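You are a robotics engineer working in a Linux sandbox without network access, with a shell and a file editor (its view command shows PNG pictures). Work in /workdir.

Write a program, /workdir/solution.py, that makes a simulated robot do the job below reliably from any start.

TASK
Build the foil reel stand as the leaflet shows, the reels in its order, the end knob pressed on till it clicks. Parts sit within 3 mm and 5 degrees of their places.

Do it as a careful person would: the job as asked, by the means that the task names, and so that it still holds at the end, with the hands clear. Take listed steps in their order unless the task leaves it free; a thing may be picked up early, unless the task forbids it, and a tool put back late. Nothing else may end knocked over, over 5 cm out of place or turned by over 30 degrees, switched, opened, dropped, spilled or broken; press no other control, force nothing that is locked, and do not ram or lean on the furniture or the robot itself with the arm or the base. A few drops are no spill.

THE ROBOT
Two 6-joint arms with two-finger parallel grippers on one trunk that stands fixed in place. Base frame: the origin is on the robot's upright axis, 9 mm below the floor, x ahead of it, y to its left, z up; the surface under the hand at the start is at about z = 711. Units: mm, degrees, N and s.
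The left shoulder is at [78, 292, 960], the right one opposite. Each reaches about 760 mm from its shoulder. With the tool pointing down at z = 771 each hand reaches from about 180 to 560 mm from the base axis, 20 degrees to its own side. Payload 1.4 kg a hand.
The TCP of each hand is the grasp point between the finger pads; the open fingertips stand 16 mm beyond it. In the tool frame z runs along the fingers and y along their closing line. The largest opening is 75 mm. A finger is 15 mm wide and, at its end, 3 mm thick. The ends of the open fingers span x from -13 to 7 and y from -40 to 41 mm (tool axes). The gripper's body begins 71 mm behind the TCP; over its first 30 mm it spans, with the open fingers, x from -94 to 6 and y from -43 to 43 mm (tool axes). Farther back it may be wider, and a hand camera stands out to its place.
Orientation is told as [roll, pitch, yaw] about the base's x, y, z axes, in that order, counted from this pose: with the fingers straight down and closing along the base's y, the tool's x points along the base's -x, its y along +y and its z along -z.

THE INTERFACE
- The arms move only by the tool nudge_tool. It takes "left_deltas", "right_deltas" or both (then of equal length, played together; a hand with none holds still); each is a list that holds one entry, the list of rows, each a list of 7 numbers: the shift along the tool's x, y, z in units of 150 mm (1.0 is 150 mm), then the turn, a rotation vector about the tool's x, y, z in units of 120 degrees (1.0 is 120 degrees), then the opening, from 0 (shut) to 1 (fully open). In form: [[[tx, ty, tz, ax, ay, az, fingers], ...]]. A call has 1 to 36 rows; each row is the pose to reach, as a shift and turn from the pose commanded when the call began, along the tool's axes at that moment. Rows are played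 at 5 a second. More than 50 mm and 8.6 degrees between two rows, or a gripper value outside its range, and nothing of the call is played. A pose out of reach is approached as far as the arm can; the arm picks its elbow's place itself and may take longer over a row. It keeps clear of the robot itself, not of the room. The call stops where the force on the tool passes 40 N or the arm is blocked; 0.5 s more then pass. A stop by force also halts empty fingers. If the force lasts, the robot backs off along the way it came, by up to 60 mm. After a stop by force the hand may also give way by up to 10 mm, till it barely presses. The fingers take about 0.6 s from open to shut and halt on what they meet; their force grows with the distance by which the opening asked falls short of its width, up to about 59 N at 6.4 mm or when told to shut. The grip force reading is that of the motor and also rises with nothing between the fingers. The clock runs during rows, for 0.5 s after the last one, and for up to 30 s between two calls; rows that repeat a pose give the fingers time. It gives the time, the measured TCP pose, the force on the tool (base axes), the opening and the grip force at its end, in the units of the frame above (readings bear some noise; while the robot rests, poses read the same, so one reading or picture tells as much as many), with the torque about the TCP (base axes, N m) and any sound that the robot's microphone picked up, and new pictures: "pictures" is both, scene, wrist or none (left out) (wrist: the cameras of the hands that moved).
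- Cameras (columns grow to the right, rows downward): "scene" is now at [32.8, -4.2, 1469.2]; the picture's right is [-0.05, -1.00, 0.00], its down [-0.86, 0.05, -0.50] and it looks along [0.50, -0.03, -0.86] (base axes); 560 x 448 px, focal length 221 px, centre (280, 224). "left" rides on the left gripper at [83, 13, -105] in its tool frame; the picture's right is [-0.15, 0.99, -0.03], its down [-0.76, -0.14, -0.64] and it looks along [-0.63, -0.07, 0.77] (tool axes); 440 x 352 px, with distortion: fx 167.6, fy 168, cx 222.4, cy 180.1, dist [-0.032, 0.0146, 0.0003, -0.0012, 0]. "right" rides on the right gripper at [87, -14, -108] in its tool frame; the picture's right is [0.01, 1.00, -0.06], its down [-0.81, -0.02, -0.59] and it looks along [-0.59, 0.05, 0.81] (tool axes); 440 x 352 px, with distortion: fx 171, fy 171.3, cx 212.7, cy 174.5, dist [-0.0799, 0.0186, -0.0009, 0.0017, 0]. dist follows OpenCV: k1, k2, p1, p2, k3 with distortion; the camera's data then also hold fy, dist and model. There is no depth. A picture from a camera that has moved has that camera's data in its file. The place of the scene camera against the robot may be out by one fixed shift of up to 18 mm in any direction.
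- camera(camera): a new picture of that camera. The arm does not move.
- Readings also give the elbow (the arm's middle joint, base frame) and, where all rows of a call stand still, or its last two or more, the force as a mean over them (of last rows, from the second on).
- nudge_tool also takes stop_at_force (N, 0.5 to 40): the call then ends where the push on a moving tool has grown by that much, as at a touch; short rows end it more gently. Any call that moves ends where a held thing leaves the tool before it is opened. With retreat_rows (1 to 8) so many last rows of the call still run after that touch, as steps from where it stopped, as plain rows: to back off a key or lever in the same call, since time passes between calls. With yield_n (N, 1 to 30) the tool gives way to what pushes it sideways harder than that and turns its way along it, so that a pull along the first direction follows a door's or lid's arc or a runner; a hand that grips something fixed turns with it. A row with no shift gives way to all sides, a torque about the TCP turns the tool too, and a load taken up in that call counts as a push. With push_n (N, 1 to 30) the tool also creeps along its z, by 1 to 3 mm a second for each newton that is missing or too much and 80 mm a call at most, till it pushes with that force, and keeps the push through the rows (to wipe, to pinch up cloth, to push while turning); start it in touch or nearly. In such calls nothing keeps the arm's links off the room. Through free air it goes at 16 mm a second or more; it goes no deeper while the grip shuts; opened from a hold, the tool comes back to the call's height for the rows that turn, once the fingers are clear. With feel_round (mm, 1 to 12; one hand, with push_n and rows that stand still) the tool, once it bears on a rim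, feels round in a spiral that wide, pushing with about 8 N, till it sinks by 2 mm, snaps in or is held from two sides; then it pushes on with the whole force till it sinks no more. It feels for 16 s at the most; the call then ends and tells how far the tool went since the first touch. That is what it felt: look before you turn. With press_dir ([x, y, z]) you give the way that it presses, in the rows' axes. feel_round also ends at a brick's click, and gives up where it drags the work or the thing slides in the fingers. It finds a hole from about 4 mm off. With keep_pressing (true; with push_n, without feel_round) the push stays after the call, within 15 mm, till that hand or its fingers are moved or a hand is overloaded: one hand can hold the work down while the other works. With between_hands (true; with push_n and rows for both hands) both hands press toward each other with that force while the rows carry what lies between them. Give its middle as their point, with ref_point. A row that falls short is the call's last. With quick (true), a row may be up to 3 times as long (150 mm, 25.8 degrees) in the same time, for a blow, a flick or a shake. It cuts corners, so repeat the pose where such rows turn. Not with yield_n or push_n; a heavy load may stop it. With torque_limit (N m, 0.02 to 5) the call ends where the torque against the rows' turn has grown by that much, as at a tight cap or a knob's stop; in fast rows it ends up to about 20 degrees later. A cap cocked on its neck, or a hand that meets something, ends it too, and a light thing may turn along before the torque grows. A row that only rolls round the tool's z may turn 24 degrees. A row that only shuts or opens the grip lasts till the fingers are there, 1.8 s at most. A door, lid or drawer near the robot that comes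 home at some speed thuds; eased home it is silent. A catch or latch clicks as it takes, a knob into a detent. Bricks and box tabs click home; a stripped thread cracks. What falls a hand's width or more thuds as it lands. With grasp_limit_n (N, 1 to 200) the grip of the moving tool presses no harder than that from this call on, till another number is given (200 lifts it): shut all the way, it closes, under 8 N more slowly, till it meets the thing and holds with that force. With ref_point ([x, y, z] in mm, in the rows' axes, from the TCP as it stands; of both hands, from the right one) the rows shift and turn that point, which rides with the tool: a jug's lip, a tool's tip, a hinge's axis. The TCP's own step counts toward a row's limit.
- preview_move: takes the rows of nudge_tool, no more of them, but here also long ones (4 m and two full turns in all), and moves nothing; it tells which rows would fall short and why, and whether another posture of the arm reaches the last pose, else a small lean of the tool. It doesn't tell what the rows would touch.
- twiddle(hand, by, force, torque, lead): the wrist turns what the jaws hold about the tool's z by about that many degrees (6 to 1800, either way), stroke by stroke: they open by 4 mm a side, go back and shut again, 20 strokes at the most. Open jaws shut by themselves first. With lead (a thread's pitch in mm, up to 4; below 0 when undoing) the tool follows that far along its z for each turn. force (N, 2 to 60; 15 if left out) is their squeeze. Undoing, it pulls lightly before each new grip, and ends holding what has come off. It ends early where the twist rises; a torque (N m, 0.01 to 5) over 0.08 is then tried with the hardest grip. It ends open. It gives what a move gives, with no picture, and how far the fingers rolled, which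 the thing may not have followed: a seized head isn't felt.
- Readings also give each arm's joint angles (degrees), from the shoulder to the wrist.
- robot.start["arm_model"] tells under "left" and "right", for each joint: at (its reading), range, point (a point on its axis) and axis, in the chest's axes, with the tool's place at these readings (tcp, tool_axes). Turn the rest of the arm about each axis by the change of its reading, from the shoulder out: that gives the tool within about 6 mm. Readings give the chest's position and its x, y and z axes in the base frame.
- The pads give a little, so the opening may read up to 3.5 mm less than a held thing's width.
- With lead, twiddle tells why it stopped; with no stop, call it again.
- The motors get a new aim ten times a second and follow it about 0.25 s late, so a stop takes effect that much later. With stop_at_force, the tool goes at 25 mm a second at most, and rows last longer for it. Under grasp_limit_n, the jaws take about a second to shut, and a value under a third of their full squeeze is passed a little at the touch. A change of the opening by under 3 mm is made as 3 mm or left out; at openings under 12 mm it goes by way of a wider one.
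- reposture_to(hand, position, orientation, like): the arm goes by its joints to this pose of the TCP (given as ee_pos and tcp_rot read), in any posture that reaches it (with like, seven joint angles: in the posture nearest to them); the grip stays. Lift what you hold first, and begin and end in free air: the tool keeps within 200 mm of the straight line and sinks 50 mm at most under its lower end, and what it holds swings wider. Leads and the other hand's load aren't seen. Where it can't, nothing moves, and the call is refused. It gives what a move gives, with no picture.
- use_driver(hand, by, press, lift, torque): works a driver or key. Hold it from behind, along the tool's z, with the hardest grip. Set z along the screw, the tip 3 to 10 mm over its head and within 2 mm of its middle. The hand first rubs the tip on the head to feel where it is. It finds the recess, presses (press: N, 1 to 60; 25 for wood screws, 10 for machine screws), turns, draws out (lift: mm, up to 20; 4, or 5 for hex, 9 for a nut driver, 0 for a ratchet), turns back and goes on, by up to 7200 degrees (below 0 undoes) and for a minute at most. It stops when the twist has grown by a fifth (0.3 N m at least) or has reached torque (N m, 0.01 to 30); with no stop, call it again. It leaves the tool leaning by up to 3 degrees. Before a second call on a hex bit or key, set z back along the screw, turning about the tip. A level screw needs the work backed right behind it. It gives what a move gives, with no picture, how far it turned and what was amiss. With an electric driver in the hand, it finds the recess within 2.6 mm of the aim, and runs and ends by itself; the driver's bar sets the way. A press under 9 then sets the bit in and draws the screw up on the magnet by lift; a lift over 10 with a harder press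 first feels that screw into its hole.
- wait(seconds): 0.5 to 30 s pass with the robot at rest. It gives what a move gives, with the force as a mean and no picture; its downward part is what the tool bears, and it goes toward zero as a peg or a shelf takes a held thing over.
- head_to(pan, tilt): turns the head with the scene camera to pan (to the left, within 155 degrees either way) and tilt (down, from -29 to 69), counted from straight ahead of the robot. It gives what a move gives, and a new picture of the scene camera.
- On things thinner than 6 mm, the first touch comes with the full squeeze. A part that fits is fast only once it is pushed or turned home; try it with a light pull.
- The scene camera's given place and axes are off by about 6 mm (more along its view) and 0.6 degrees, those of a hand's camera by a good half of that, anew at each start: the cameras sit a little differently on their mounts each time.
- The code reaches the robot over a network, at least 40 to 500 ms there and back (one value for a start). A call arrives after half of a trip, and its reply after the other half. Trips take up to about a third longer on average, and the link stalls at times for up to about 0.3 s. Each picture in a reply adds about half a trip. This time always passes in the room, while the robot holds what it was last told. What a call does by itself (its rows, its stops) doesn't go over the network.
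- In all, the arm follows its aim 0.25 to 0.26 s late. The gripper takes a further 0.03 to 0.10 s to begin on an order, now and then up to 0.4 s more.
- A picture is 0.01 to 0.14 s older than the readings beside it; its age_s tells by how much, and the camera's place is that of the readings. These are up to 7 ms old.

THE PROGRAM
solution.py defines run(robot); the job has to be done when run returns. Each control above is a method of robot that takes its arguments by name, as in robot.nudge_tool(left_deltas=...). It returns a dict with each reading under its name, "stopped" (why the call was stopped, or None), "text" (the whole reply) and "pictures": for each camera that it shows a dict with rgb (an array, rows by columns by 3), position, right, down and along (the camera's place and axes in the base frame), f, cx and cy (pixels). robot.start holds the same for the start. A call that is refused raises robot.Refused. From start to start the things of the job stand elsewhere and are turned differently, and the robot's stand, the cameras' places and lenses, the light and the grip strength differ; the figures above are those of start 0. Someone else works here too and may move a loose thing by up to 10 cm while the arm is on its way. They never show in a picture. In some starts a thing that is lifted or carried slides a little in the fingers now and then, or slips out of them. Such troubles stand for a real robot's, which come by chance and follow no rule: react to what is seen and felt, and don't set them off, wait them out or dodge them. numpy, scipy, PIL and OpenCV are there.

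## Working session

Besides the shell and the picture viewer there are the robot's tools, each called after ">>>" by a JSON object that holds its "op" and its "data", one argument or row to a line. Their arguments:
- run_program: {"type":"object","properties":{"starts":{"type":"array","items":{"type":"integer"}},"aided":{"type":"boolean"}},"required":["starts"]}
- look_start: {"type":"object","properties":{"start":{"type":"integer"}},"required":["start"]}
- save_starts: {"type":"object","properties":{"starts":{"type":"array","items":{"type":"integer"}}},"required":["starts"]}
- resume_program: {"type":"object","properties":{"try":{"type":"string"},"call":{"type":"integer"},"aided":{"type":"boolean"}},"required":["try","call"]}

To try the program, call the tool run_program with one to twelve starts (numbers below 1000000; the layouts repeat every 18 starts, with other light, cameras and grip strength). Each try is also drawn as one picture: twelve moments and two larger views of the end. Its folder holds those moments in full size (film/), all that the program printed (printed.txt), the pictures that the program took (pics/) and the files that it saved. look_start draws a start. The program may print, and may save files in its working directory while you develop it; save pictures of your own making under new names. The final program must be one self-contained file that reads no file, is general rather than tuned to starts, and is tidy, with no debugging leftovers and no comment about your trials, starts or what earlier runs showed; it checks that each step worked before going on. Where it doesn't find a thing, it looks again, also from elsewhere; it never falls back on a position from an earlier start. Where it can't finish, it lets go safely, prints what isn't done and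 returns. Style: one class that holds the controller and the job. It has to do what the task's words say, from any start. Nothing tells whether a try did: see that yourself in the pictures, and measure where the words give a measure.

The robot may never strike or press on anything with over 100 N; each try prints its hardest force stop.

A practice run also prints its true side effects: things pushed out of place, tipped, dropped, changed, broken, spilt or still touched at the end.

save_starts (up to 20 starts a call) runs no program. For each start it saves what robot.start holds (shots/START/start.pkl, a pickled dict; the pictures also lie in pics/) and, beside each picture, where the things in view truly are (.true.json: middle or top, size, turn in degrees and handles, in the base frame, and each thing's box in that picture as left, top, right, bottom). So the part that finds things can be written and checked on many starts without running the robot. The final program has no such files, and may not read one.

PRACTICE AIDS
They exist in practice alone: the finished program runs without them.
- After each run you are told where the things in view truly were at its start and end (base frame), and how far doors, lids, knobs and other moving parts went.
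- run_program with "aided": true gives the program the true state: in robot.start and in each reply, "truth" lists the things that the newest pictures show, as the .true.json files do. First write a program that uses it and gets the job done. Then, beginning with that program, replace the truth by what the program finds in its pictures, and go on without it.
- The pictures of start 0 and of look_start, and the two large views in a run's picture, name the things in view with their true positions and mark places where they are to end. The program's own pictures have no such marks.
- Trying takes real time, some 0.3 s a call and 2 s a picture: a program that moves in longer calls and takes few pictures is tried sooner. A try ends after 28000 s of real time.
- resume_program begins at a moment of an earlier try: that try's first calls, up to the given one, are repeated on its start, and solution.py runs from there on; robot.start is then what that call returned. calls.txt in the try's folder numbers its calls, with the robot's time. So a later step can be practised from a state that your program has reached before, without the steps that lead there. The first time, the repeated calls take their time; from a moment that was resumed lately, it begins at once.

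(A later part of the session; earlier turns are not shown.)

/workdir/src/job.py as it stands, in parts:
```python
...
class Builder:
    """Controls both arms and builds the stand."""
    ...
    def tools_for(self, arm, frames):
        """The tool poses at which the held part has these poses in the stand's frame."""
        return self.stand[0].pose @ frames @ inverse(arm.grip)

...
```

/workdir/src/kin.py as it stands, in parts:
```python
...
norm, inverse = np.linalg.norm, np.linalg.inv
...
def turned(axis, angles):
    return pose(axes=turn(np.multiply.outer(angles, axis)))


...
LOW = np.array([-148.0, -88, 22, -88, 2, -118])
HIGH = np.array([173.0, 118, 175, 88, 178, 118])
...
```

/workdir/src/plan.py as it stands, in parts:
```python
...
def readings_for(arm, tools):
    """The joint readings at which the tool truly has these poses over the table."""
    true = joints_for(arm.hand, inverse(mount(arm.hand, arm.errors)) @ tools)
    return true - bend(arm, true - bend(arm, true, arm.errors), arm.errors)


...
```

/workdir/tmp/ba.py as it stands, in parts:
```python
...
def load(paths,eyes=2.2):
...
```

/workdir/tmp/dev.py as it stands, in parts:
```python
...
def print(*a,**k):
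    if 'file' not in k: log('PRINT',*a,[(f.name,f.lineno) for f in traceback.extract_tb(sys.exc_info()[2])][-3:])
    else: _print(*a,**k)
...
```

```bash
cd /workdir && cat > tmp/g3.py <<'E'
from lib import *
b=Builder.__new__(Builder); vars(b).update(pickle.load(open('runs/054_start162/ck_56.pkl','rb'))); a=b.arms['left']; F=dict(b.steps)
print(a.q.round(),LOW,HIGH)
for k in ('cheek 1','cheek 2'):
    for t in (0,180): T=b.tools_for(a,F[k][0]@turned(Z,t)); print(k,t,readings_for(a,T).round(),T[:3,2].round(2),T[:3,3].round())
print(inverse(a.grip).round(2))
E
./py tmp/g3.py; awk '/CK 9[0-9]/{f=1} f{print; n++} n>24{exit}' runs/054_start162/log.txt | sed 's/  */ /g; s/-0\. /0 /g; s/\. / /g; s/\[ /[/' | cut -c1-150 | tail -14; grep -h SLID runs/04*/log.txt runs/05*/log.txt | sed 's/[][]/ /g' | awk '{d=sqrt($4*$4+$5*$5+$6*$6); r=sqrt($7*$7+$8*$8+$9*$9); if (d>9||r>5) printf "%s %.0f %.0f; ", $3,d,r}'; ls -d runs/04* runs/05* | wc -l
```

```text
[44. 65. 43. 46. 92. 23.] [-148.  -88.   22.  -88.    2. -118.] [173. 118. 175.  88. 178. 118.]
cheek 1 0 [46. 81. 14. 66. 95. 23.] [ 0.31 -0.11 -0.94] [ 465. -112.   89.]
cheek 1 180 [  45.   82.   14.  100.   78. -157.] [-0.31  0.11 -0.94] [ 443. -105.   89.]
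cheek 2 0 [31. 60. 55. 44. 91. 10.] [ 0.31 -0.11 -0.94] [515.  23.  89.]
cheek 2 180 [  31.   81.   14.  102.   83. -171.] [-0.31  0.11 -0.94] [493.  30.  89.]
[[ 0.01 -1.   -0.01 -0.38]
 [-0.94 -0.01  0.33 11.34]
 [-0.33  0.   -0.94 68.65]
 [ 0.    0.    0.    1.  ]]
 102 fingers left 29.7 29.8 0.0 [2.5 -0.5 -1.5]
 PRINT Trouble: the left arm doesn't reach that far [('slide', 2094), ('slide', 1444), ('straight', 1293)]
 102 recover
 == CK 102 recover t 259.1
 PRINT Trouble: the left arm has no clear way [('recover', 1981), ('park', 1449), ('travel', 1437)]
 102 recover
 == CK 102 recover t 259.1
 PRINT Trouble: the left arm has no clear way [('recover', 1981), ('park', 1449), ('travel', 1437)]
 102 recover
 == CK 102 recover t 259.1
 PRINT Trouble: the left arm has no clear way [('recover', 1981), ('park', 1449), ('travel', 1437)]
 102 recover
 == CK 102 recover t 259.1
 PRINT Trouble: the left arm has no clear way [('recover', 1981), ('park', 1449), ('travel', 1437)]
cheek 28 6; cheek 20 1; cheek 17 5; cheek 21 1; cheek 23 3; cheek 10 5; cheek 11 3; cheek 24 16; 105
```

```bash
cd /workdir && wc -l src/*.py && cat src/job.py | sed -n 1,420p
```

```text
    73 src/cam.py
   182 src/dots.py
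   224 src/find.py
   121 src/fit.py
   823 src/job.py
   121 src/kin.py
   174 src/parts.py
   319 src/plan.py
  2037 total


# The joints are springs with friction. A joint trails its aim by LAG degrees, and by LAG_PER_LOAD more for each N m that it bears;
# it hangs DROOP beyond it. Its gear twists by the share GIVE of that, and the first one has PLAY.
# A short pulse of KICK times the lag just breaks it loose, and it comes to rest some JOG_SCATTER off.
TABLE = 711.0
STIFFNESS = np.radians([80.0, 80, 80, 10, 10, 10])
LAG = np.array([0.65, 0.69, 0.63, 1.25, 1.12, 0.95])
LAG_PER_LOAD = np.array([0.13, 0.13, 0.11, 0.35, 0.35, 0.35])
DROOP = np.array([0, 0.3, 0.12, 0.08, 0, 0])
GIVE = np.array([0.05, 0.05, 0.03, 0.075, 0.085, 0.075])
PLAY = 0.16
KICK = np.array([1.45, 1.4, 1.35, 1.3, 1.4, 1.25])
JOG_SCATTER = np.array([0.05, 0.14, 0.2, 0.06, 0.06, 0.08])
PULSE_GAIN, LONGEST_PULSE = 0.5, 0.5
RESTING_ROWS = 3  # The wrist takes this long to come to rest after a move.
SUBSETS = np.array([row for row in product((0, 1), repeat=6) if 0 < sum(row) <= 4])
PARK = (250, 450, 1000, 0, -10, 20)
HOME = (330, 200, 980, 0, -10, 0)
LIFTS = (0, 50, 110, 180)
WIDE_BERTH = 45
ENTRY = 1.3 * Z  # The spindle enters the first hole this far above where it comes to rest.
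PULL = 3.2  # This force draws the spindle's head home, and leaves the stand where it is.
GLARE = 1.015  # Amid lighter things, reels look smaller, and so farther off, by this factor.
SURVEY = ((340, 330, 920, 0, 5, 25), (470, 290, 900, 20, 10, -100), (390, 220, 890, -20, -10, -60),
          (340, 150, 930, -15, -15, 15), (450, 70, 910, 0, -30, -15), (350, 50, 890, 10, 5, -115))
SURVEY_SHIFTS = np.array([(0, 0, 0, 0, 0, 0), (20, -20, 15, 0, -8, 8), (-25, 30, 25, 0, 4, -8)])


def posture(hand, values):
    """Joint angles for a place and orientation that are given for the left hand."""
    x, y, z, roll, pitch, yaw = np.array(values) * SIDE[hand] ** np.array([0, 1, 0, 1, 0, 1])
    return joints_for(hand, pose((x, y, z), tool_axes(roll, pitch, yaw)))


def between(rows, marks, wanted):
    return np.stack([np.interp(wanted, marks, column) for column in np.transpose(rows)], 1)


def spread_out(corners, spacing=3.0):
    """Points along a path through joint space, from its start on, at most so many degrees apart."""
    length = np.r_[0, np.cumsum(norm(np.diff(corners, axis=0), axis=1) + 1e-6)]
    return between(corners, length, np.linspace(0, length[-1], int(length[-1] / spacing) + 2))


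def strides(hand, path):
    """The length of each step of a path, as a share of the longest row."""
    steps = change_to(forward(hand, path[:-1]), forward(hand, path[1:]))
    return np.maximum(norm(steps[:, :3], axis=1) / 48, norm(steps[:, 3:], axis=1) / 8.3) + 1e-6


def headings(path):
    """For each step of a path, whether each joint is on its way up (1), down (-1) or at rest (0)."""
    steps = np.diff(path, axis=0)
    result = np.zeros(steps.shape)
    for joint, column in enumerate(steps.T):
        run = np.cumsum(np.r_[0, np.diff(np.sign(column)) != 0])
        total = np.bincount(run, column)[run]
        result[:, joint] = np.sign(total) * (np.abs(total) > 0.25)
    return result


def aims_for(arm, q, heading):
    """The aims that hold the joints at q against their friction and the arm's burden; the first joint is kept out of its play."""
    points, axes, tool = chain(arm.hand, q)
    torque = (axes * np.cross(carry(tool, arm.burden_at)[..., None, :] - points, arm.burden)).sum(-1) / 1000
    heading = np.where(heading == 0, np.eye(6)[0] * np.copysign(0.6, arm.aim - arm.q), heading)
    return q - DROOP + heading * (arm.lag + LAG_PER_LOAD * np.abs(joint_load(arm.hand, q) + torque)) - torque / STIFFNESS * (1 + GIVE)


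def straight(arm, tools):
    """Joint readings along straight lines from where the tool is through these poses."""
    route, start = [], tool_of(arm)
    for goal in tools:
        change = change_to(start, goal)
        route += list(readings_for(arm, moved(start, np.outer(np.linspace(0, 1, int(norm(change) / 8) + 2)[1:], change))))
        start = goal
    if (route < LOW - 3).any() or (route > HIGH + 3).any():
        raise RuntimeError(f"the {arm.hand} arm doesn't reach that far")
    return route


def set_poses(items, frames):
    for item, frame in zip(items, frames):
        item.pose = frame


class Builder:
    """Controls both arms and builds the stand."""

    def __init__(self, robot):
        self.robot, self.things, self.marks, self.clicks, self.scale = robot, {}, None, 0, 0.98
        self.arms, self.stand, self.lost, self.steps, self.surveys, self.sited = {}, [], [], [], 0, False
        for hand in SIDE:
            q = read_joints(hand, robot.start)
            self.arms[hand] = SimpleNamespace(
                hand=hand, q=q, aim=q, seen_at=q, sure=False, burden=np.zeros(3), burden_at=np.zeros(3), lag=LAG, kick=KICK,
                opening=75.0, gap=75.0, held=None, eye=inverse(read_pose(hand, robot.start)) @ view_of(robot.start['pictures'][hand]).given)

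    # Moving
    def read(self, reply):
        self.reply = reply
        self.clicks += any(sound in reply['text'] for sound in ('click', 'snap'))
        for hand, arm in self.arms.items():
            q = read_joints(hand, reply)
            drive = arm.aim - q
            q[0] -= np.clip(drive[0], -PLAY, PLAY)
            arm.q, arm.gap = q - GIVE * drive, reply[hand + '_finger_gap']
            if arm.held:
                arm.held.pose = tool_of(arm) @ arm.grip
        for arm in self.arms.values():
            if arm.held and arm.gap < 3:
                item, arm.held, arm.burden = arm.held, None, 0 * Z
                item.pose = lowered(item, item.pose)
                raise self.missing(item)

    def play(self, aims, **options):
        """Plays rows of joint aims, by hand; tells whether they ran to their end."""
        aims = {hand: np.vstack([self.arms[hand].aim, np.clip(rows, LOW, HIGH)]) for hand, rows in aims.items()}
        marks = np.r_[0, np.cumsum(np.ceil(np.max([strides(hand, rows) for hand, rows in aims.items()], 0)))]
        for first in np.arange(0, marks[-1], 36):
            chunk = {hand: between(rows, marks, np.arange(first, min(first + 36, marks[-1]) + 1)) for hand, rows in aims.items()}
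            for hand, rows in chunk.items():
                steps = inverse(forward(hand, rows[0])) @ forward(hand, rows[1:])
                fingers = np.full(len(steps), self.arms[hand].opening / 75)
                options[hand + '_deltas'] = [np.c_[steps[:, :3, 3] / 150, turn_of(steps) / 120, fingers].tolist()]
                self.arms[hand].aim = rows[-1]
            reply = self.robot.nudge_tool(**options)
            short = reply['stopped'] or 'as far as the arm can' in reply['text']
            for hand, arm in self.arms.items() if short else ():
                arm.aim, arm.sure = read_joints(hand, reply) if reply['stopped'] else arm.aim, False
            self.read(reply)
            if short:
                return False
        return True

    def glide(self, routes, pace=0.85):
        """Follows routes of joint readings, by hand, aiming ahead by the joints' lag, which an empty hand's moves teach."""
        paths = {hand: spread_out([self.arms[hand].q, *route], 1.0) for hand, route in routes.items()}
        marks = {hand: np.r_[0, np.cumsum(strides(hand, path))] for hand, path in paths.items()}
        speeds = np.r_[0.6, np.ones(int(max(length[-1] for length in marks.values()) / pace)), 0.6, 0.25]
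        paths = {hand: between(path, marks[hand] / marks[hand][-1], np.r_[0, np.cumsum(speeds)] / speeds.sum()) for hand, path in paths.items()}
        aims = {hand: aims_for(self.arms[hand], path[1:], headings(path)) for hand, path in paths.items()}
        if not self.play({hand: np.pad(rows, ((0, RESTING_ROWS), (0, 0)), 'edge') for hand, rows in aims.items()}):
            return False
        for hand, path in paths.items():
            arm = self.arms[hand]
            taught = headings(path)[-1] * (np.abs(path[-1] - path[-4]) > 0.5) * (arm.sure and not arm.held)
            arm.lag = np.clip(arm.lag + 0.1 * taught * np.clip(path[-1] - arm.q, -0.5, 0.5), 0.6 * LAG, 1.5 * LAG)
        return True

    def settle(self, arm, goal, point=(0, 0, 0), tolerance=(1, 1, 1, 1, 1, 1), axes=None, tries=10):
        """Jogs single joints until the tool is at its goal, as measured at a point of the tool and along these axes."""
        for attempt in range(tries + 1):
            tool = tool_of(arm)
            weight = np.kron(np.eye(2), np.eye(3) if axes is None else axes[:3, :3].T) @ lever(tool[:3, :3] @ point) / np.array(tolerance)[:, None]
            error, slope = weight @ change_to(tool, goal), weight @ jacobian(arm.hand, arm.q)
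            if norm(error) < 1.2 + 1.5 * (attempt / tries) ** 2 or attempt == tries:
                return norm(error)
            slopes, size = slope * SUBSETS[:, None], (slope ** 2).sum(0)
            steps = np.linalg.solve(slopes.transpose(0, 2, 1) @ slopes + np.diag(0.03 * size), (error @ slopes)[..., None])[..., 0]
            steps = np.sign(steps) * np.clip(np.abs(steps), 0.08, 1.0) * SUBSETS
            step = steps[(((error - steps @ slope.T) ** 2).sum(1) + (SUBSETS * JOG_SCATTER ** 2 + 0.03 * steps ** 2) @ size).argmin()]
            before, short, rest = arm.q, np.abs(step) < LONGEST_PULSE, 0.6 * np.eye(6)[0]
            rows = before + step * [np.zeros(6), np.where(short, 1 / PULSE_GAIN, 1), np.ones(6)]
            if not self.play({arm.hand: aims_for(arm, rows, np.sign(step) * [rest, np.where(short, arm.kick, 1), np.where(short, rest, 1)])}):
                raise RuntimeError(f'the {arm.hand} arm was stopped')
            made = (arm.q - before) * np.sign(step)
            missing = np.where(made < 0.035, 0.08, np.clip(0.4 * (np.abs(step) - made), -0.1, 0.06))
            arm.kick = np.clip(0.95 * arm.kick + 0.05 * KICK + missing * short * (step != 0), 0.75 * KICK, 1.2 * KICK)

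    def reposture(self, arm, q):
        """Goes to a posture by an absolute order, after which the arm's aim is known for sure."""
        tool = forward(arm.hand, q)
        angles = Rotation.from_matrix(tool[:3, :3] @ DOWN).as_euler('xyz', degrees=True)
        reply = self.robot.reposture_to(hand=arm.hand, position=tool[:3, 3].tolist(), orientation=angles.tolist(), like=np.insert(q, 2, 0).tolist())
        arm.aim, arm.sure = q, True
        self.read(reply)

    def other(self, arm):
        return self.arms['left' if arm.hand == 'right' else 'right']

    def free_arms(self):
        return [arm for arm in self.arms.values() if arm.opening]

    def others(self, *items):
        return [item for item in self.things.values() if not any(item is own for own in items)]

    def room(self, arm, path, berth):
        """How much room the arm has at each of these postures, if it gives the other arm this berth."""
        balls, other = arm_balls(arm, path), self.other(arm)
        return np.minimum(clearance(balls, self.others(arm.held)), balls_apart(balls, arm_balls(other, other.q[None])[0]) - berth)

    def route(self, arm, goal, berth):
        """The simplest route to a posture that keeps clear of everything, or None."""
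        def lifted(q, height):
            tool = forward(arm.hand, q)
            back = unit((tool[:3, 3] - chain(arm.hand, q)[0][0]) * [1, 1, 0]) * max(0, height - 100) / 2
            return np.clip(joints_for(arm.hand, pose(Z * height - back) @ tool), LOW + 4, HIGH - 4)

        best, route = -np.inf, None
        for via, up, down in sorted(product((0, 1), LIFTS, LIFTS), key=lambda choice: np.dot(choice, (250, 1, 1))):
            path = spread_out([arm.q, lifted(arm.q, up), *[posture(arm.hand, HOME)] * via, lifted(goal, down), goal], 2.0)
            room, count = self.room(arm, path, berth), np.arange(len(path))
            spare = (room - np.minimum(25, np.minimum(room[0] + 1.5 * count, room[-1] + 1.5 * count[::-1]) - 2)).min()
            if spare > best and room[1:-1].min(initial=40) > min(5, room[0] - 1):
                best, route = spare, path
            if best >= 0:
                break
        return route

    def renew_aim(self, arm):
        """Sets an aim anew that a stop has left in doubt, where the robot allows it."""
        if not arm.sure:
            with suppress(self.robot.Refused):
                self.reposture(arm, arm.q)

    def travel(self, arm, goal):
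        self.renew_aim(arm)
        routes = (self.route(arm, goal, berth) for berth in (WIDE_BERTH, 15))
        route = next((route for route in routes if route is not None), None)
        if route is None:
            raise RuntimeError(f'the {arm.hand} arm has no clear way')
        if not self.glide({arm.hand: route[1:]}, 0.6 if arm.held else 0.85):
            raise RuntimeError(f'the {arm.hand} arm was stopped on its way')

    def slide(self, arm, tools, pace=0.25):
        """Moves the tool along straight lines through these poses."""
        self.renew_aim(arm)
        if not self.glide({arm.hand: straight(arm, tools)}, pace):
            raise RuntimeError(f'the {arm.hand} arm was stopped')

    def park(self, arm):
        if norm(arm.q - posture(arm.hand, PARK)) > 5:
            self.travel(arm, posture(arm.hand, PARK))

    def fingers(self, arm, opening, force=200):
        arm.opening = opening
        self.play({arm.hand: [aims_for(arm, arm.q, np.zeros(6))] * (7 if opening == 0 else 3)}, grasp_limit_n=force)

    # Seeing
    def hand_view(self, arm):
        """A new picture of a hand's camera, laid on the cloth's spots where they match."""
        view = view_of(self.robot.camera(camera=arm.hand)['pictures'][arm.hand])
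        view.state, view.pose = SimpleNamespace(**vars(arm)), true_poses(arm, arm.errors)[1]
        for searches in [(9, 30)] if self.things else [(70,), (8,)]:
            view.spots = find_spots(view, 380)
            matches = (match_spots(view, self.marks, search) for search in searches)
            view.match = next((match for match in matches if match and match.share > 0.6), None)
            if view.match is None:
                break
            view.pose = view.match.pose
        return view

    def look(self, arm):
        """Takes a hand's picture and learns from it how the arm truly stands."""
        if abs(arm.aim[0] - arm.q[0]) < 1.8 * PLAY:
            self.play({arm.hand: [aims_for(arm, arm.q, np.zeros(6))]})
        view = self.hand_view(arm)
        kept = np.r_[np.ones(24), np.full(6, 0.8 * np.exp(-norm(arm.q - arm.seen_at) / 30))]
        outward = 0.3 * (stretch(arm.q) - stretch(arm.seen_at)) * np.cross(chain(arm.hand, arm.q)[1][1], Z)
        arm.errors, arm.seen_at = arm.errors * kept, arm.q
        arm.doubt = arm.doubt * np.outer(kept, kept) + np.diag((1 - kept ** 2) * ERROR_SPREAD ** 2)
        arm.doubt[12:15, 12:15] += np.outer(outward, outward)
        if view.match:
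            _, camera, slope = true_poses(arm, arm.errors)
            surprise = change_to(camera, view.pose)
            spread = slope @ arm.doubt @ slope.T + 2 * inverse(view.match.firmness) + np.diag(VIEW_SPREAD ** 2)
            gain = arm.doubt @ slope.T @ inverse(spread * max(1, surprise @ np.linalg.solve(spread, surprise) / 25))
            arm.errors, arm.doubt = arm.errors + gain @ surprise, arm.doubt - gain @ slope @ arm.doubt
        tool, view.pose, _ = true_poses(arm, arm.errors)
        if arm.held:
            arm.held.pose = tool @ arm.grip
        view.hands = [hand_of(other) for other in self.arms.values()]
        balance(view)
        return view

    def overview(self):
        """A new picture of the scene camera."""
        view = view_of(self.robot.camera(camera='scene')['pictures']['scene'])
        view.pose, view.hands = self.scene.pose, [model(arm) for arm in self.arms.values() for model in (hand_of, limbs_of)]
        view.spots = find_spots(view, 900)
        balance(view)
        return view

    def survey(self):
        """Looks over the table with all cameras, maps the cloth's spots and measures both arms' errors; each time from elsewhere."""
        shift = SURVEY_SHIFTS[self.surveys % len(SURVEY_SHIFTS)]
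        self.things, self.surveys = {}, self.surveys + 1
        for arm in self.arms.values():
            arm.errors = ERROR_MEAN - TABLE * (np.arange(30) == 14)
        self.glide({hand: [posture(hand, PARK)] for hand in SIDE})
        for hand, arm in self.arms.items():
            self.reposture(arm, posture(hand, PARK))
        scene = view_of(self.robot.head_to(pan=float(shift[5]), tilt=60)['pictures']['scene'])
        scene.pose[2, 3] -= TABLE
        scene.spots = find_spots(scene, 900)
        self.marks = on_level(scene.pose, scene.spots)[:, :2]
        scene.match = SimpleNamespace(spots=np.arange(len(self.marks)), marks=np.arange(len(self.marks)))
        views = []
        for stops in zip(SURVEY, SURVEY[::-1]):
            self.glide({hand: [posture(hand, stop + shift)] for hand, stop in zip(SIDE, stops)})
            views += [view for view in map(self.hand_view, self.arms.values()) if view.match]
        self.marks, found = survey_fit(scene, views, self.marks, TABLE)
        for hand, arm in self.arms.items():
            arm.errors, arm.doubt = found[hand]
        for view in views:
            view.state.errors = self.arms[view.state.hand].errors
            view.hands = [hand_of(view.state)]
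        for view in [scene] + views:
            balance(view)
        self.scene, self.depth = scene, table_depth(self.marks)
        self.things['trunk'] = thing('trunk', pose(found['left'][0][12:15]))
        return [scene] + views

    def find_all(self, views):
        for kind in ('leaflet', 'base', 'cheek rack', 'bar', 'reel rack', 'knob rack', 'spindle rack'):
            found = find_group(views, kind, self.others(), (self.depth > -25) & IN_REACH | (kind == 'leaflet'), self.scale)
            if not found:
                raise RuntimeError(f'the {kind} was not found')
            self.things.update(found)
            self.scale = found['base'].scale if kind == 'base' else self.scale
            self.depth = table_depth(self.marks, self.others())

    def find_again(self, item):
        """Searches for a thing that is no longer where it was, at each place where its colour shows, from three sides."""
        group, views, before = self.stand if item is self.stand[0] else [item], [self.overview()], item.pose
        known, allowed = self.others(*group), (self.depth > -25) & IN_REACH
        mark_strays(views[0], item, known)
        footprint = FOOTPRINTS.get(item.kind) or stands_out('stray', 25, np.full(2, 0.5 * item.shape[0].radius))
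        places = [frame[:3, 3] for _, frame in search(views, footprint, known if item.kind in FOOTPRINTS else [], allowed, 2)]
        for place in places[:1] + [before[:3, 3]] + places[1:]:
            for sight in (X - 2 * Z, Y - Z, -Y - Z):
                views = views[:1] + views[1:][-2:] + self.observe(self.free_arms(), place * [1, 1, 0] + 25 * Z, sight)
                found = item.kind in FOOTPRINTS and find_group(views, item.kind, known, allowed, self.scale)
                if found:
                    return set_poses(group, [found[item.kind].pose @ inverse(before) @ member.pose for member in group])
            if item.kind != 'base' and find_loose(views, item, known, place):
                return
        raise RuntimeError(f'the {item.kind} was not found')

    def refit(self, items, views, *deviations, axes=None, drifts=()):
        """Corrects the pose of some things and tells whether they are there.

        It goes beyond these deviations, or starts from these drifts, only where that fits clearly better.
        """
        before = best = [item.pose for item in items]
        share, count = 0.47, 6
        for widening, drift in [(1, 0 * Z), (4, 0 * Z), *product([2], drifts)]:
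            if share < 0.9:
                set_poses(items, pose(drift) @ before)
                fit = fit_things(views, items, self.others(*items), widening ** 2 * spread_of(*deviations, axes=axes))
                if fit.share > share + 0.08 and fit.count > count:
                    best, share, count = [item.pose for item in items], fit.share, 0.7 * fit.count
        set_poses(items, best)
        return best is not before

    def missing(self, item):
        """Notes that a thing has to be searched for."""
        self.lost.append(item)
        return RuntimeError(f'the {item.kind} is not where it was')

    def refit_stand(self, views):
        """Corrects the stand's pose by its base and cheeks, or by the base alone if they lean."""
        before = np.array([item.pose for item in self.stand])
        if not any(self.refit(self.stand[:count], views, 2, 2, 0.2, 0.06, 0.06, 1, axes=before[0]) for count in (3, 1)):
            raise self.missing(self.stand[0])
        set_poses(self.stand, self.stand[0].pose @ inverse(before[0]) @ before)

    def refit_held(self, arm, views):
        """Corrects how a part sits in the fingers; if it has slid far down in them, the other hand looks at it from the side."""
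        item, before, tool, helper = arm.held, arm.held.pose, tool_of(arm), self.other(arm)
        seen = self.refit([item], views, 1.5, 0.4, 2.0, 0.4, 1.5, 0.4, axes=tool, drifts=np.outer((-8, -16, -24), Z))
        if helper.opening and (not seen or norm(change_to(before, item.pose)[:3]) > 8 or arm.gap < 10):
            side = np.sign((before[:3, 3] - (60, 300 * SIDE[helper.hand], 0)) @ tool[:3, 1])
            views = views + self.observe([helper], carry(before, item.shape[0].middle), side * tool[:3, 1] - 0.6 * Z)
            self.park(helper)
            if not self.refit([item], views, 2, 0.8, 2, 0.8, 2, 2, axes=tool, drifts=np.outer(range(-40, 0, 8), Z)):
                raise RuntimeError(f"the {item.kind} can't be made out in the fingers")
        arm.grip = inverse(tool) @ item.pose

    def observe(self, arms, target, sight, span=0 * Z):
        """Looks at a point from a new place, as nearly along a line of sight as one of these arms can."""
        options = [(cost, k, q) for k, arm in enumerate(arms) for cost, q in viewpoints(arm, target, unit(sight), span)
                   if norm(q - arm.seen_at) > 10]
        for _, k, q in sorted(options, key=lambda option: option[0]):
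            if clearance(arm_balls(arms[k], q[None]), self.others())[0] > 22:
                if self.other(arms[k]).opening:
                    self.park(self.other(arms[k]))
                if self.room(arms[k], q[None], WIDE_BERTH)[0] > 22 and self.route(arms[k], q, WIDE_BERTH) is not None:
                    self.travel(arms[k], q)
                    return [self.look(arms[k])]
        return []

    # Handling
    def pinch(self, item, hold):
        """Closes the fingers on a part as planned; gives its pose in the tool's frame."""
        arm, handling = hold.arm, HANDLING[item.kind]
        if not np.isfinite(hold.cost):
            raise RuntimeError(f'no arm can take the {item.kind} to its place')
        if self.other(arm).opening:
            self.park(self.other(arm))
        arm.opening = min(75, hold.width + SPARE_OPENING)
        self.travel(arm, readings_for(arm, pose(leeway(item)) @ item.pose @ hold.first @ hold.grasp))
        views = [self.look(arm)]
        if any(item is part for part in self.stand):
            self.refit_stand(views)
        elif not self.refit([item], views, 1.2, 1.2, 0.3, 0, 0, 1, axes=pose()):
            raise self.missing(item)
        tool = item.pose @ hold.first @ hold.grasp
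        self.slide(arm, [pose(0.75 * leeway(item)) @ tool, tool])
        self.settle(arm, tool, tolerance=(0.8, 0.8, 1.1, 1.2, 1.2, 1))
        self.fingers(arm, 0, handling.force)
        if abs(arm.gap + 1 - hold.width) > 4:
            raise RuntimeError(f'the fingers missed the {item.kind}')
        return pinched(inverse(tool_of(arm)) @ item.pose @ hold.first, inverse(hold.grasp)) @ inverse(hold.last)

    def pinch_in_stand(self, item, arms):
        """Closes one of these hands on a part of the stand; gives that arm."""
        hold = best_hold(arms, item, item.pose, item.pose[None], self.others())
```

```bash
cd /workdir && cat src/job.py | sed -n 420,823p
```

```text
        hold = best_hold(arms, item, item.pose, item.pose[None], self.others())
        hold.arm.grip = self.pinch(item, hold)
        hold.arm.burden_at = hold.arm.grip[:3, 3]
        return hold.arm

    def lift(self, item, frames, arms, regrips):
        """Lifts a part, held so that it can be brought to these frames, if need be by way of other places; gives the arm that holds it."""
        hold = best_hold(arms, item, item.pose, frames, self.others())
        if regrips and hold.cost > (4 if item.kind in ('base', 'bar') else 12):
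            cost, place = staging_place(self.free_arms(), item, frames, self.others(), self.depth)
            if cost >= hold.cost:
                place = None if hold.cost < np.inf else open_place(self.free_arms(), item, self.others(), self.depth)
            if place is not None:
                self.shift(item, place, regrips - 1)
                return self.lift(item, frames, arms, regrips - 1 if cost == np.inf else 0)
        arm, handling = hold.arm, HANDLING[item.kind]
        arm.grip, arm.held = self.pinch(item, hold), item
        item.origin = tool_of(arm) @ arm.grip
        arm.burden, arm.burden_at = -Z * handling.weight, carry(arm.grip, item.shape[0].middle * self.scale)
        self.slide(arm, [raised(tool_of(arm), handling.lift)])
        return arm

    def fetch(self, item, frames):
        """Gives an arm that holds a part so that it can be brought to these poses in the stand's frame."""
        holders = [arm for arm in self.arms.values() if arm.held is item]
        return holders[0] if holders else self.lift(item, self.stand[0].pose @ frames, fit_for(item, self.free_arms()), 2)

    def tools_for(self, arm, frames):
        """The tool poses at which the held part has these poses in the stand's frame."""
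        return self.stand[0].pose @ frames @ inverse(arm.grip)

    def align(self, arm, frame, point, tolerance, tries=10):
        """Settles the held part at a pose in the stand's frame, as measured at a point of the part."""
        return self.settle(arm, self.tools_for(arm, frame), carry(arm.grip, point * self.scale), tolerance, self.stand[0].pose, tries)

    def offset(self, item, frame):
        """How far a part lies from a pose in the stand's frame."""
        return change_to(frame, inverse(self.stand[0].pose) @ item.pose)

    def seated(self, item, frame):
        return (np.abs(self.offset(item, frame @ likenesses(item)[0])) < (10, 4, 4, 6.5, 5, 6)).all(1).any()

    def bear(self, arm, burden):
        """Stays in place while the force on the hand changes to this one."""
        start, aims = arm.q, []
        for arm.burden in np.linspace(arm.burden, burden, int(norm(burden - arm.burden) / 2) + 3)[1:]:
            aims.append(aims_for(arm, start, np.zeros(6)))
        self.play({arm.hand: aims})

    def release(self, arm, way):
        """Opens the fingers and draws the hand away."""
        if norm(arm.burden) > 3:
            self.bear(arm, 0 * Z)
        arm.held, arm.burden = None, 0 * Z
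        self.fingers(arm, min(75, arm.gap + min(SPARE_OPENING, arm.gap + 3)))
        self.slide(arm, [pose(way) @ tool_of(arm)])

    # The job
    def press_down(self, arm, frame, force):
        """Lowers the held part to a pose in the stand's frame, pressing with about this force if it gets there."""
        self.slide(arm, [self.tools_for(arm, frame)], 0.15)
        weight, arm.burden = arm.burden, arm.burden + force * Z
        self.play({arm.hand: [aims_for(arm, arm.q, np.eye(6)[1])] * 2})
        arm.burden = weight

    def add_to_stand(self, arm, frame):
        """Lets go of a part that is in its seat and checks how it sits, if need be from the front too."""
        item = arm.held
        self.release(arm, leeway(item))
        views = [self.look(arm)]
        for sight in ((0.4, 1, -0.9), (-0.4, 1, -0.9), None):
            item.pose = self.stand[0].pose @ frame
            self.refit_stand(views[-1:])
            item.pose = self.stand[0].pose @ frame
            if item.kind in ('spindle', 'knob'):
                seen = self.refit([item], views, 1.5, 0.3, 0.3, 0, 0.1, 0.1, axes=item.pose)
            else:
                seen = self.refit([item], views, 1, 0.5, 0.7, 0.5, 0.7, 0.7, axes=item.pose, drifts=np.outer((7, 14), Z))
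            if seen and self.seated(item, frame):
                return self.stand.append(item)
            if sight:
                views += self.observe(self.free_arms(), item.pose[:3, 3], self.stand[0].pose[:3, :3] @ sight)
        raise RuntimeError(f'the {item.kind} does not sit right') if seen else self.missing(item)

    def bring(self, arm, frame, watched=None):
        """Carries the held part to a pose in the stand's frame and looks at both; the other hand may watch a point of the part."""
        self.travel(arm, readings_for(arm, self.tools_for(arm, frame)))
        views = [self.look(arm)]
        if watched is not None:
            views += self.observe([self.other(arm)], carry(arm.held.pose, watched), self.stand[0].pose[:3, :3] @ (0.2, 1, -0.4))
        self.refit_held(arm, views)
        self.refit_stand(views)

    def set_cheek(self, item, frames):
        """Dips one corner of the tenon into the pocket, draws it into the pocket's corner and rights the cheek."""
        def tilted(lean, share, ahead, height):
            inward = np.array([-np.sign(mouth[0, 3]), lean, 0])
            corner = (inward * (CHEEK_A, TENON_B, 0) - Z * TENON) * self.scale
            tilt = turn(share * np.cross(Z, inward * (10, 6, 0)))
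            return pose(inward * (0.7, 1, 0) * ahead + Z * height) @ mouth @ pose(corner, tilt) @ pose(-corner)

        arm, mouth = self.fetch(item, frames), raised(frames[0], TENON * self.scale)
        for lean in 2 * sorted((1, -1), key=lambda lean: strain(arm, self.tools_for(arm, tilted(lean, 1, 0, 0)))):
            self.bring(arm, tilted(lean, 1, -5, 36))
            self.slide(arm, [self.tools_for(arm, tilted(lean, 1, -2.5, 4))], 0.2)
            self.align(arm, tilted(lean, 1, -2.5, 4), -Z * TENON, (0.8, 0.8, 2, 1.2, 1.2, 0.7))
            self.slide(arm, [self.tools_for(arm, tilted(lean, *stage)) for stage in ((1, -2.5, -2.5), (1, 6, -4), (0.5, 4, -10))], 0.06)
            if self.offset(item, tilted(lean, 0.5, 0, 0))[2] < -3.5:
                self.slide(arm, [self.tools_for(arm, tilted(lean, 0, 1, -14))], 0.1)
                self.press_down(arm, frames[0], 2)
                if self.offset(item, frames[0])[2] < 6:
                    return self.add_to_stand(arm, frames[0])
            self.slide(arm, [raised(tool_of(arm), 30)])
        raise RuntimeError('a cheek does not go into its pocket')

    def set_reel(self, item, frames):
        """Lowers a reel beside its place and slides it there; the last one goes midway between its neighbours."""
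        if item.kind == self.order[1]:
            frames = pose(X * np.mean([self.offset(self.things[name], frames[0])[0] for name in self.order[::2]])) @ frames
        arm = self.fetch(item, frames)
        self.bring(arm, frames[-1])
        arm.grip = arm.grip @ pose(X * (GLARE - 1) * carry(inverse(arm.grip), arm.eye[:3, 3]))
        entry = raised(frames[1], 2 * REEL_R * self.scale)
        self.slide(arm, [self.tools_for(arm, entry)])
        self.align(arm, entry, -Z * REEL_R, (0.6, 2, 2, 9, 0.7, 0.7))
        self.slide(arm, [self.tools_for(arm, frames[1]), self.tools_for(arm, raised(frames[0], 3))], 0.08)
        self.align(arm, raised(frames[0], 2), 0 * Z, (0.6, 1.5, 2, 9, 1.5, 1.2), 6)
        self.slide(arm, [self.tools_for(arm, raised(frames[0], -2))], 0.1)
        self.add_to_stand(arm, frames[0])

    def hold_down(self, arm):
        """Presses the base onto the table with shut fingertips."""
        base = self.stand[0]
        cost, tool = bracing(arm, base, self.others())
        if not np.isfinite(cost):
            raise RuntimeError("the base can't be held down")
        spot = inverse(base.pose) @ tool
        self.fingers(arm, 0)
        self.travel(arm, readings_for(arm, base.pose @ pose(BRACE_WAY) @ spot))
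        self.refit_stand([self.look(arm)])
        self.slide(arm, base.pose @ pose(np.array([0.75 * BRACE_WAY, 10 * Z, -2 * Z])) @ spot, 0.2)
        arm.burden_at = np.array([6, 0, 16])
        self.bear(arm, 12 * Z)

    def thread(self, arm, frame):
        """Pushes the held spindle toward a pose in the stand's frame; once it is in the first hole, harder where it sticks."""
        weight, push, left, bias = arm.burden, 0, self.offset(arm.held, frame)[0], np.zeros(6)
        braced = tool_of(self.other(arm))
        for _ in range(40):
            entering = left > (SHAFT - 12) * self.scale
            wanted = pose(X * max(-4, left - (11 if entering else 13)) + ENTRY * entering) @ frame
            arm.burden = weight + push * self.stand[0].pose[:3, 0]
            self.slide(arm, [self.tools_for(arm, moved(wanted, bias))], 0.15)
            bias = (0.6 * bias - 0.4 * self.offset(arm.held, wanted)) * (0, 1, 1, 0, 1, 1)
            before, left = left, self.offset(arm.held, frame)[0]
            push = push + 2 if before - left < 3 else max(0, push - 2 * (before - left > 11))
            if push > (0 if entering else 8) or left < -2 or norm(change_to(braced, tool_of(self.other(arm)))[:2]) > 5:
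                break
        self.bear(arm, weight)

    def set_spindle(self, item, frames):
        """One hand holds the stand down while the other threads the spindle, aiming a little elsewhere each time it sticks."""
        arm = self.fetch(item, frames)
        helper, length = self.other(arm), SHAFT * self.scale
        self.bring(arm, frames[-1], X * (20 - length))
        self.hold_down(helper)
        try:
            for aside in (0 * Z, 1.5 * Z, -2 * Z, 3 * Z, 2.5 * Y, -2.5 * Y):
                out = min(self.offset(item, frames[0])[0] + 12, length + 5)
                frame = frames[0] @ pose(axes=turn(np.degrees(np.cross(aside, X)) / length))
                start = pose(X * out + ENTRY * (out > length)) @ frame
                self.slide(arm, [self.tools_for(arm, start)], 0.15)
                if aside.any() and out > length:
                    self.refit_held(arm, [self.look(arm), self.look(helper)])
                self.align(arm, start, -X * SHAFT, (3, 0.7, 0.7, 9, 0.4, 0.4), 10 if out > length else 2)
                self.thread(arm, frame)
                self.refit_stand([self.look(helper)])
                if norm(self.offset(item, frames[0])[:3]) < 8:
                    self.release(helper, self.stand[0].pose[:3, :3] @ BRACE_WAY)
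                    return self.add_to_stand(arm, frames[0])
        finally:
            if arm.held:
                self.slide(arm, [self.tools_for(arm, frames[-1])], 0.15)
        raise RuntimeError('the spindle does not go through')

    def squeeze(self, arm, backer):
        """Presses both hands toward each other along the stand, harder and harder; tells whether there was a click."""
        def press(forces):
            aims = {hand: [] for hand in SIDE}
            for force, (one, sign) in product(forces, ((arm, -1), (backer, 1))):
                one.burden = sign * force * self.stand[0].pose[:3, 0]
                aims[one.hand].append(aims_for(one, starts[one.hand], np.zeros(6)))
                one.burden = 0 * Z
            return self.play(aims)

        clicks, starts = self.clicks, {one.hand: one.q for one in (arm, backer)}
        for hardest in range(2, 35, 2):
            if not press([hardest - 1, hardest]) or self.clicks > clicks:
                break
        if not self.reply['stopped']:
            press(np.linspace(hardest - 2, 0, 10))
        return self.clicks > clicks

    def set_knob(self, item, frames):
        """One hand holds the spindle by its head while the other presses the knob on; a light pull then draws the head home."""
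        arm, spindle = self.fetch(item, frames), self.things['spindle']
        self.travel(arm, readings_for(arm, self.tools_for(arm, frames[-1])))
        backer = self.pinch_in_stand(spindle, [self.other(arm)])
        self.bring(arm, frames[-1])
        self.slide(arm, [self.tools_for(arm, frames[1])])
        for attempt, aside in enumerate((0 * Z, 0 * Z, 3 * Z, -3 * Z, 3 * Y, -3 * Y)):
            self.slide(arm, [self.tools_for(arm, pose(aside - 18 * X) @ frames[0])], 0.15)
            for depth, tries in ((-16, 10), (-9, 3)):
                self.align(arm, pose(aside + depth * X) @ frames[0], X * KNOB_HALF, (2, 0.7, 0.7, 9, 0.7, 0.7), tries)
            self.slide(arm, [self.tools_for(arm, frames[0])], 0.1)
            if self.offset(item, frames[0])[0] > -7.5 - attempt and self.squeeze(arm, backer):
                self.release(backer, leeway(spindle))
                self.bear(arm, PULL * self.stand[0].pose[:3, 0])
                return self.add_to_stand(arm, frames[0])
            self.slide(arm, [self.tools_for(arm, frames[1])], 0.15)
        raise RuntimeError('the knob did not click')

    def gauge_spindle(self, view):
        """How far the spindle stands out of the stand, once it bears the knob."""
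        parts, frames = [item for item in self.stand if item.kind in ('spindle', 'knob')], dict(self.steps)
        if len(parts) < 2:
            return 0.0
        set_poses(parts, [self.stand[0].pose @ frames[item.kind][0] for item in parts])
        self.refit(parts, [view], 2, 0.3, 0.3, 0, 0.1, 0.1, axes=self.stand[0].pose)
        return self.offset(parts[0], frames['spindle'][0])[0]

    def gauge_reels(self, places):
        """How far each of some reels, given by name, and the spindle lie from their places along the stand, as seen from above."""
        base, axes = self.stand[0], self.stand[0].pose[:3, :3]
        for aside in (0.3, 0, 0.6, -0.3):
            for view in self.observe(self.free_arms(), carry(base.pose, Z * (TROUGH_Z + REEL_R)), axes @ (0, aside, -1), axes @ X * BASE_A):
                self.refit_stand([view])
                middles = self.scale * np.clip(list(places.values()), -3 * REEL_HALF, 3 * REEL_HALF)
                axis = raised(base.pose, self.scale * (TROUGH_Z + 0.5))
                shifts = [gauge_reel(view, axis @ pose(X * x), self.scale, self.stand[1:3]) for x in middles]
                if None not in shifts:
                    found = (middles + shifts) * GLARE
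                    set_poses([self.things[name] for name in places], axis @ pose(np.outer(found, X)))
                    return {name: x - self.scale * places[name] for name, x in zip(places, found)}, self.gauge_spindle(view)
        raise RuntimeError("the reels can't be seen")

    def slide_reel(self, reel, distance):
        """Moves a reel along the stand, lifted just clear of what it rests on."""
        arm, along = self.pinch_in_stand(reel, self.free_arms()), self.stand[0].pose[:3, 0]
        goal = pose(distance * along + 1.9 * Z) @ tool_of(arm)
        if abs(distance) > 3.5:
            self.slide(arm, [pose(-np.sign(distance) * along) @ goal], 0.06)
        self.settle(arm, goal, arm.grip[:3, 3], (0.4, 0.9, 0.7, 3, 2, 2), self.stand[0].pose)
        self.release(arm, leeway(reel))

    def space_reels(self, places, allowed):
        """Slides the reels that were jostled or dragged along back to these places, given by name from left to right."""
        for slack in (0, 0.15, 0.3, 0.45, 0.6, 0.8, 1.0, 1.3):
            errors, out = self.gauge_reels(places)
            if out > allowed + slack:
                arm = self.pinch_in_stand(self.things['knob'], self.free_arms())
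                self.bear(arm, (1 + slack) * PULL * self.stand[0].pose[:3, 0])
                self.release(arm, leeway(self.things['knob']))
                continue
            if max(map(abs, errors.values())) < allowed + slack:
                return
            for sign in (-1, 1):
                for name in list(places)[::sign]:
                    if sign * errors[name] > allowed - 0.3:
                        self.slide_reel(self.things[name], -errors[name])
        raise RuntimeError('the reels do not stay in their places')

    def set_bar(self, item, frames):
        arm = self.fetch(item, frames)
        for _ in range(3):
            self.bring(arm, frames[-1])
            self.slide(arm, [self.tools_for(arm, frames[1])])
            self.align(arm, frames[1], 0 * Z, (0.6, 0.6, 2, 1.2, 0.7, 0.4))
            self.press_down(arm, frames[0], 3)
            if self.offset(item, frames[0])[2] < 5:
                return self.add_to_stand(arm, frames[0])
            self.slide(arm, [raised(tool_of(arm), 25)])
        raise RuntimeError('the top bar does not go onto the pegs')

    def set_down(self, arm, place):
        """Sets the held part down at a place outside the stand."""
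        item = arm.held
        self.travel(arm, readings_for(arm, raised(place, 35) @ inverse(arm.grip)))
        self.refit_held(arm, [self.look(arm)])
        self.slide(arm, [raised(place, height) @ inverse(arm.grip) for height in (25, -4)], 0.15)
        self.release(arm, leeway(item))
        item.pose = place
        if not self.refit([item], [self.look(arm)], 3, 3, 0.2, 0, 0, 2):
            raise self.missing(item)

    def shift(self, item, place, regrips=2):
        self.set_down(self.lift(item, approach(item, place), self.free_arms(), regrips), place)

    def set_base(self):
        """Brings the base, green edge to the robot, to where both arms can build on it; the top bar makes way."""
        if not self.steps:
            self.prepare()
        base, bar = self.things['base'], self.things['bar']
        for arm in self.arms.values():
            if arm.held:
                self.set_down(arm, arm.held.origin)
        cost, site = choose_site(self.arms, self.things, self.steps, self.depth)
        free_cost, free_site = choose_site(self.arms, {name: item for name, item in self.things.items() if item is not bar}, self.steps, self.depth)
        if free_cost + 2 < cost:
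            reserved = [thing('base', free_site @ pose(X * x), self.scale) for x in (0, -170)]
            _, place = staging_place(self.free_arms(), bar, free_site @ self.steps[-1][1], self.others() + reserved, self.depth)
            if place is not None:
                self.shift(bar, place)
                site = free_site
        if site is None:
            self.steps = []
            raise RuntimeError('there is no place at which the arms can build the stand')
        if not np.allclose(site, base.pose):
            self.shift(base, site)
        self.sited = True

    def read_leaflet(self):
        """The reels' order, read from close by."""
        leaflet, views = self.things['leaflet'], []
        sheet = placed(leaflet) @ SHEET
        for aside in (0, 0.5, -0.5):
            views += self.observe(list(self.arms.values()), carry(sheet, (50, 75, 0)), sheet[:3, :3] @ (aside, 0, -1))
            self.refit([leaflet], views, 3, 3, 1, 0.5, 0.5, 1)
            order, margin = read_order(views, leaflet, self.others(leaflet))
            if margin > 0.35:
                return order
        raise RuntimeError("the leaflet can't be read")

    def prepare(self):
        self.find_all(self.survey())
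        self.stand = [self.things['base']]
        for arm in self.arms.values():
            self.park(arm)
        self.order = self.read_leaflet()
        self.steps = seats(self.order, self.scale)

    def recover(self):
        """Frees the hands of all but a part that is being carried, and searches for what is lost."""
        for arm in self.arms.values():
            if not arm.held and not arm.opening:
                self.release(arm, 60 * Z)
        for arm in self.free_arms():
            self.park(arm)
            arm.opening = 75.0
        while self.lost:
            self.find_again(self.lost[-1])
            if self.lost.pop().kind == 'base' and len(self.stand) == 1:
                self.sited = False

    def persist(self, action, *arguments, attempts=8):
        """Does something, after each trouble again from how things then stand; tells whether it got done."""
        for attempt in range(attempts):
            try:
                if attempt:
                    self.recover()
                action(*arguments)
                return True
            except (RuntimeError, ValueError, LookupError, self.robot.Refused) as trouble:
                print(f'Trouble: {trouble}')
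        return False

    def set_part(self, name, frames):
        if not self.sited:
            self.set_base()
        item = self.things[name]
        if len(self.free_arms()) == 2 and self.seated(item, frames[0]):
            item.pose = self.stand[0].pose @ frames[0]
            return self.stand.append(item)
        if name == self.order[1] and len(self.free_arms()) == 2:
            self.space_reels({other: dict(self.steps)[other][0, 0, 3] / self.scale for other in self.order if other != name}, 2.4)
        getattr(self, 'set_reel' if item.kind in REELS else 'set_' + item.kind)(item, frames)

    def do_step(self, name, frames):
        if name in ('spindle', 'bar'):
            places = dict(zip(self.order, (np.arange(4) - 1.5) * REEL_PITCH))
            self.spaced = self.persist(self.space_reels, places, 1.2 if name == 'bar' else 2.0, attempts=2)
        return self.persist(self.set_part, name, frames)

    def withdraw(self):
        """Puts back what the hands still hold and takes them clear."""
        self.lost.clear()
        for arm in self.arms.values():
            if arm.held:
                self.set_down(arm, arm.held.origin)
        self.recover()

    def run(self):
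        built = self.persist(self.prepare) and self.persist(self.set_base) and all(self.do_step(*step) for step in self.steps)
        clear = self.persist(self.withdraw)
        if not built:
            print('Not done. Not fitted:', ', '.join(name for name, _ in self.steps[len(self.stand) - 1:]) or 'all parts')
        elif not self.spaced:
            print("Not done: the reels aren't evenly spaced.")
        if not clear:
            print("Not done: the hands couldn't be taken clear.")


def run(robot):
    Builder(robot).run()
```

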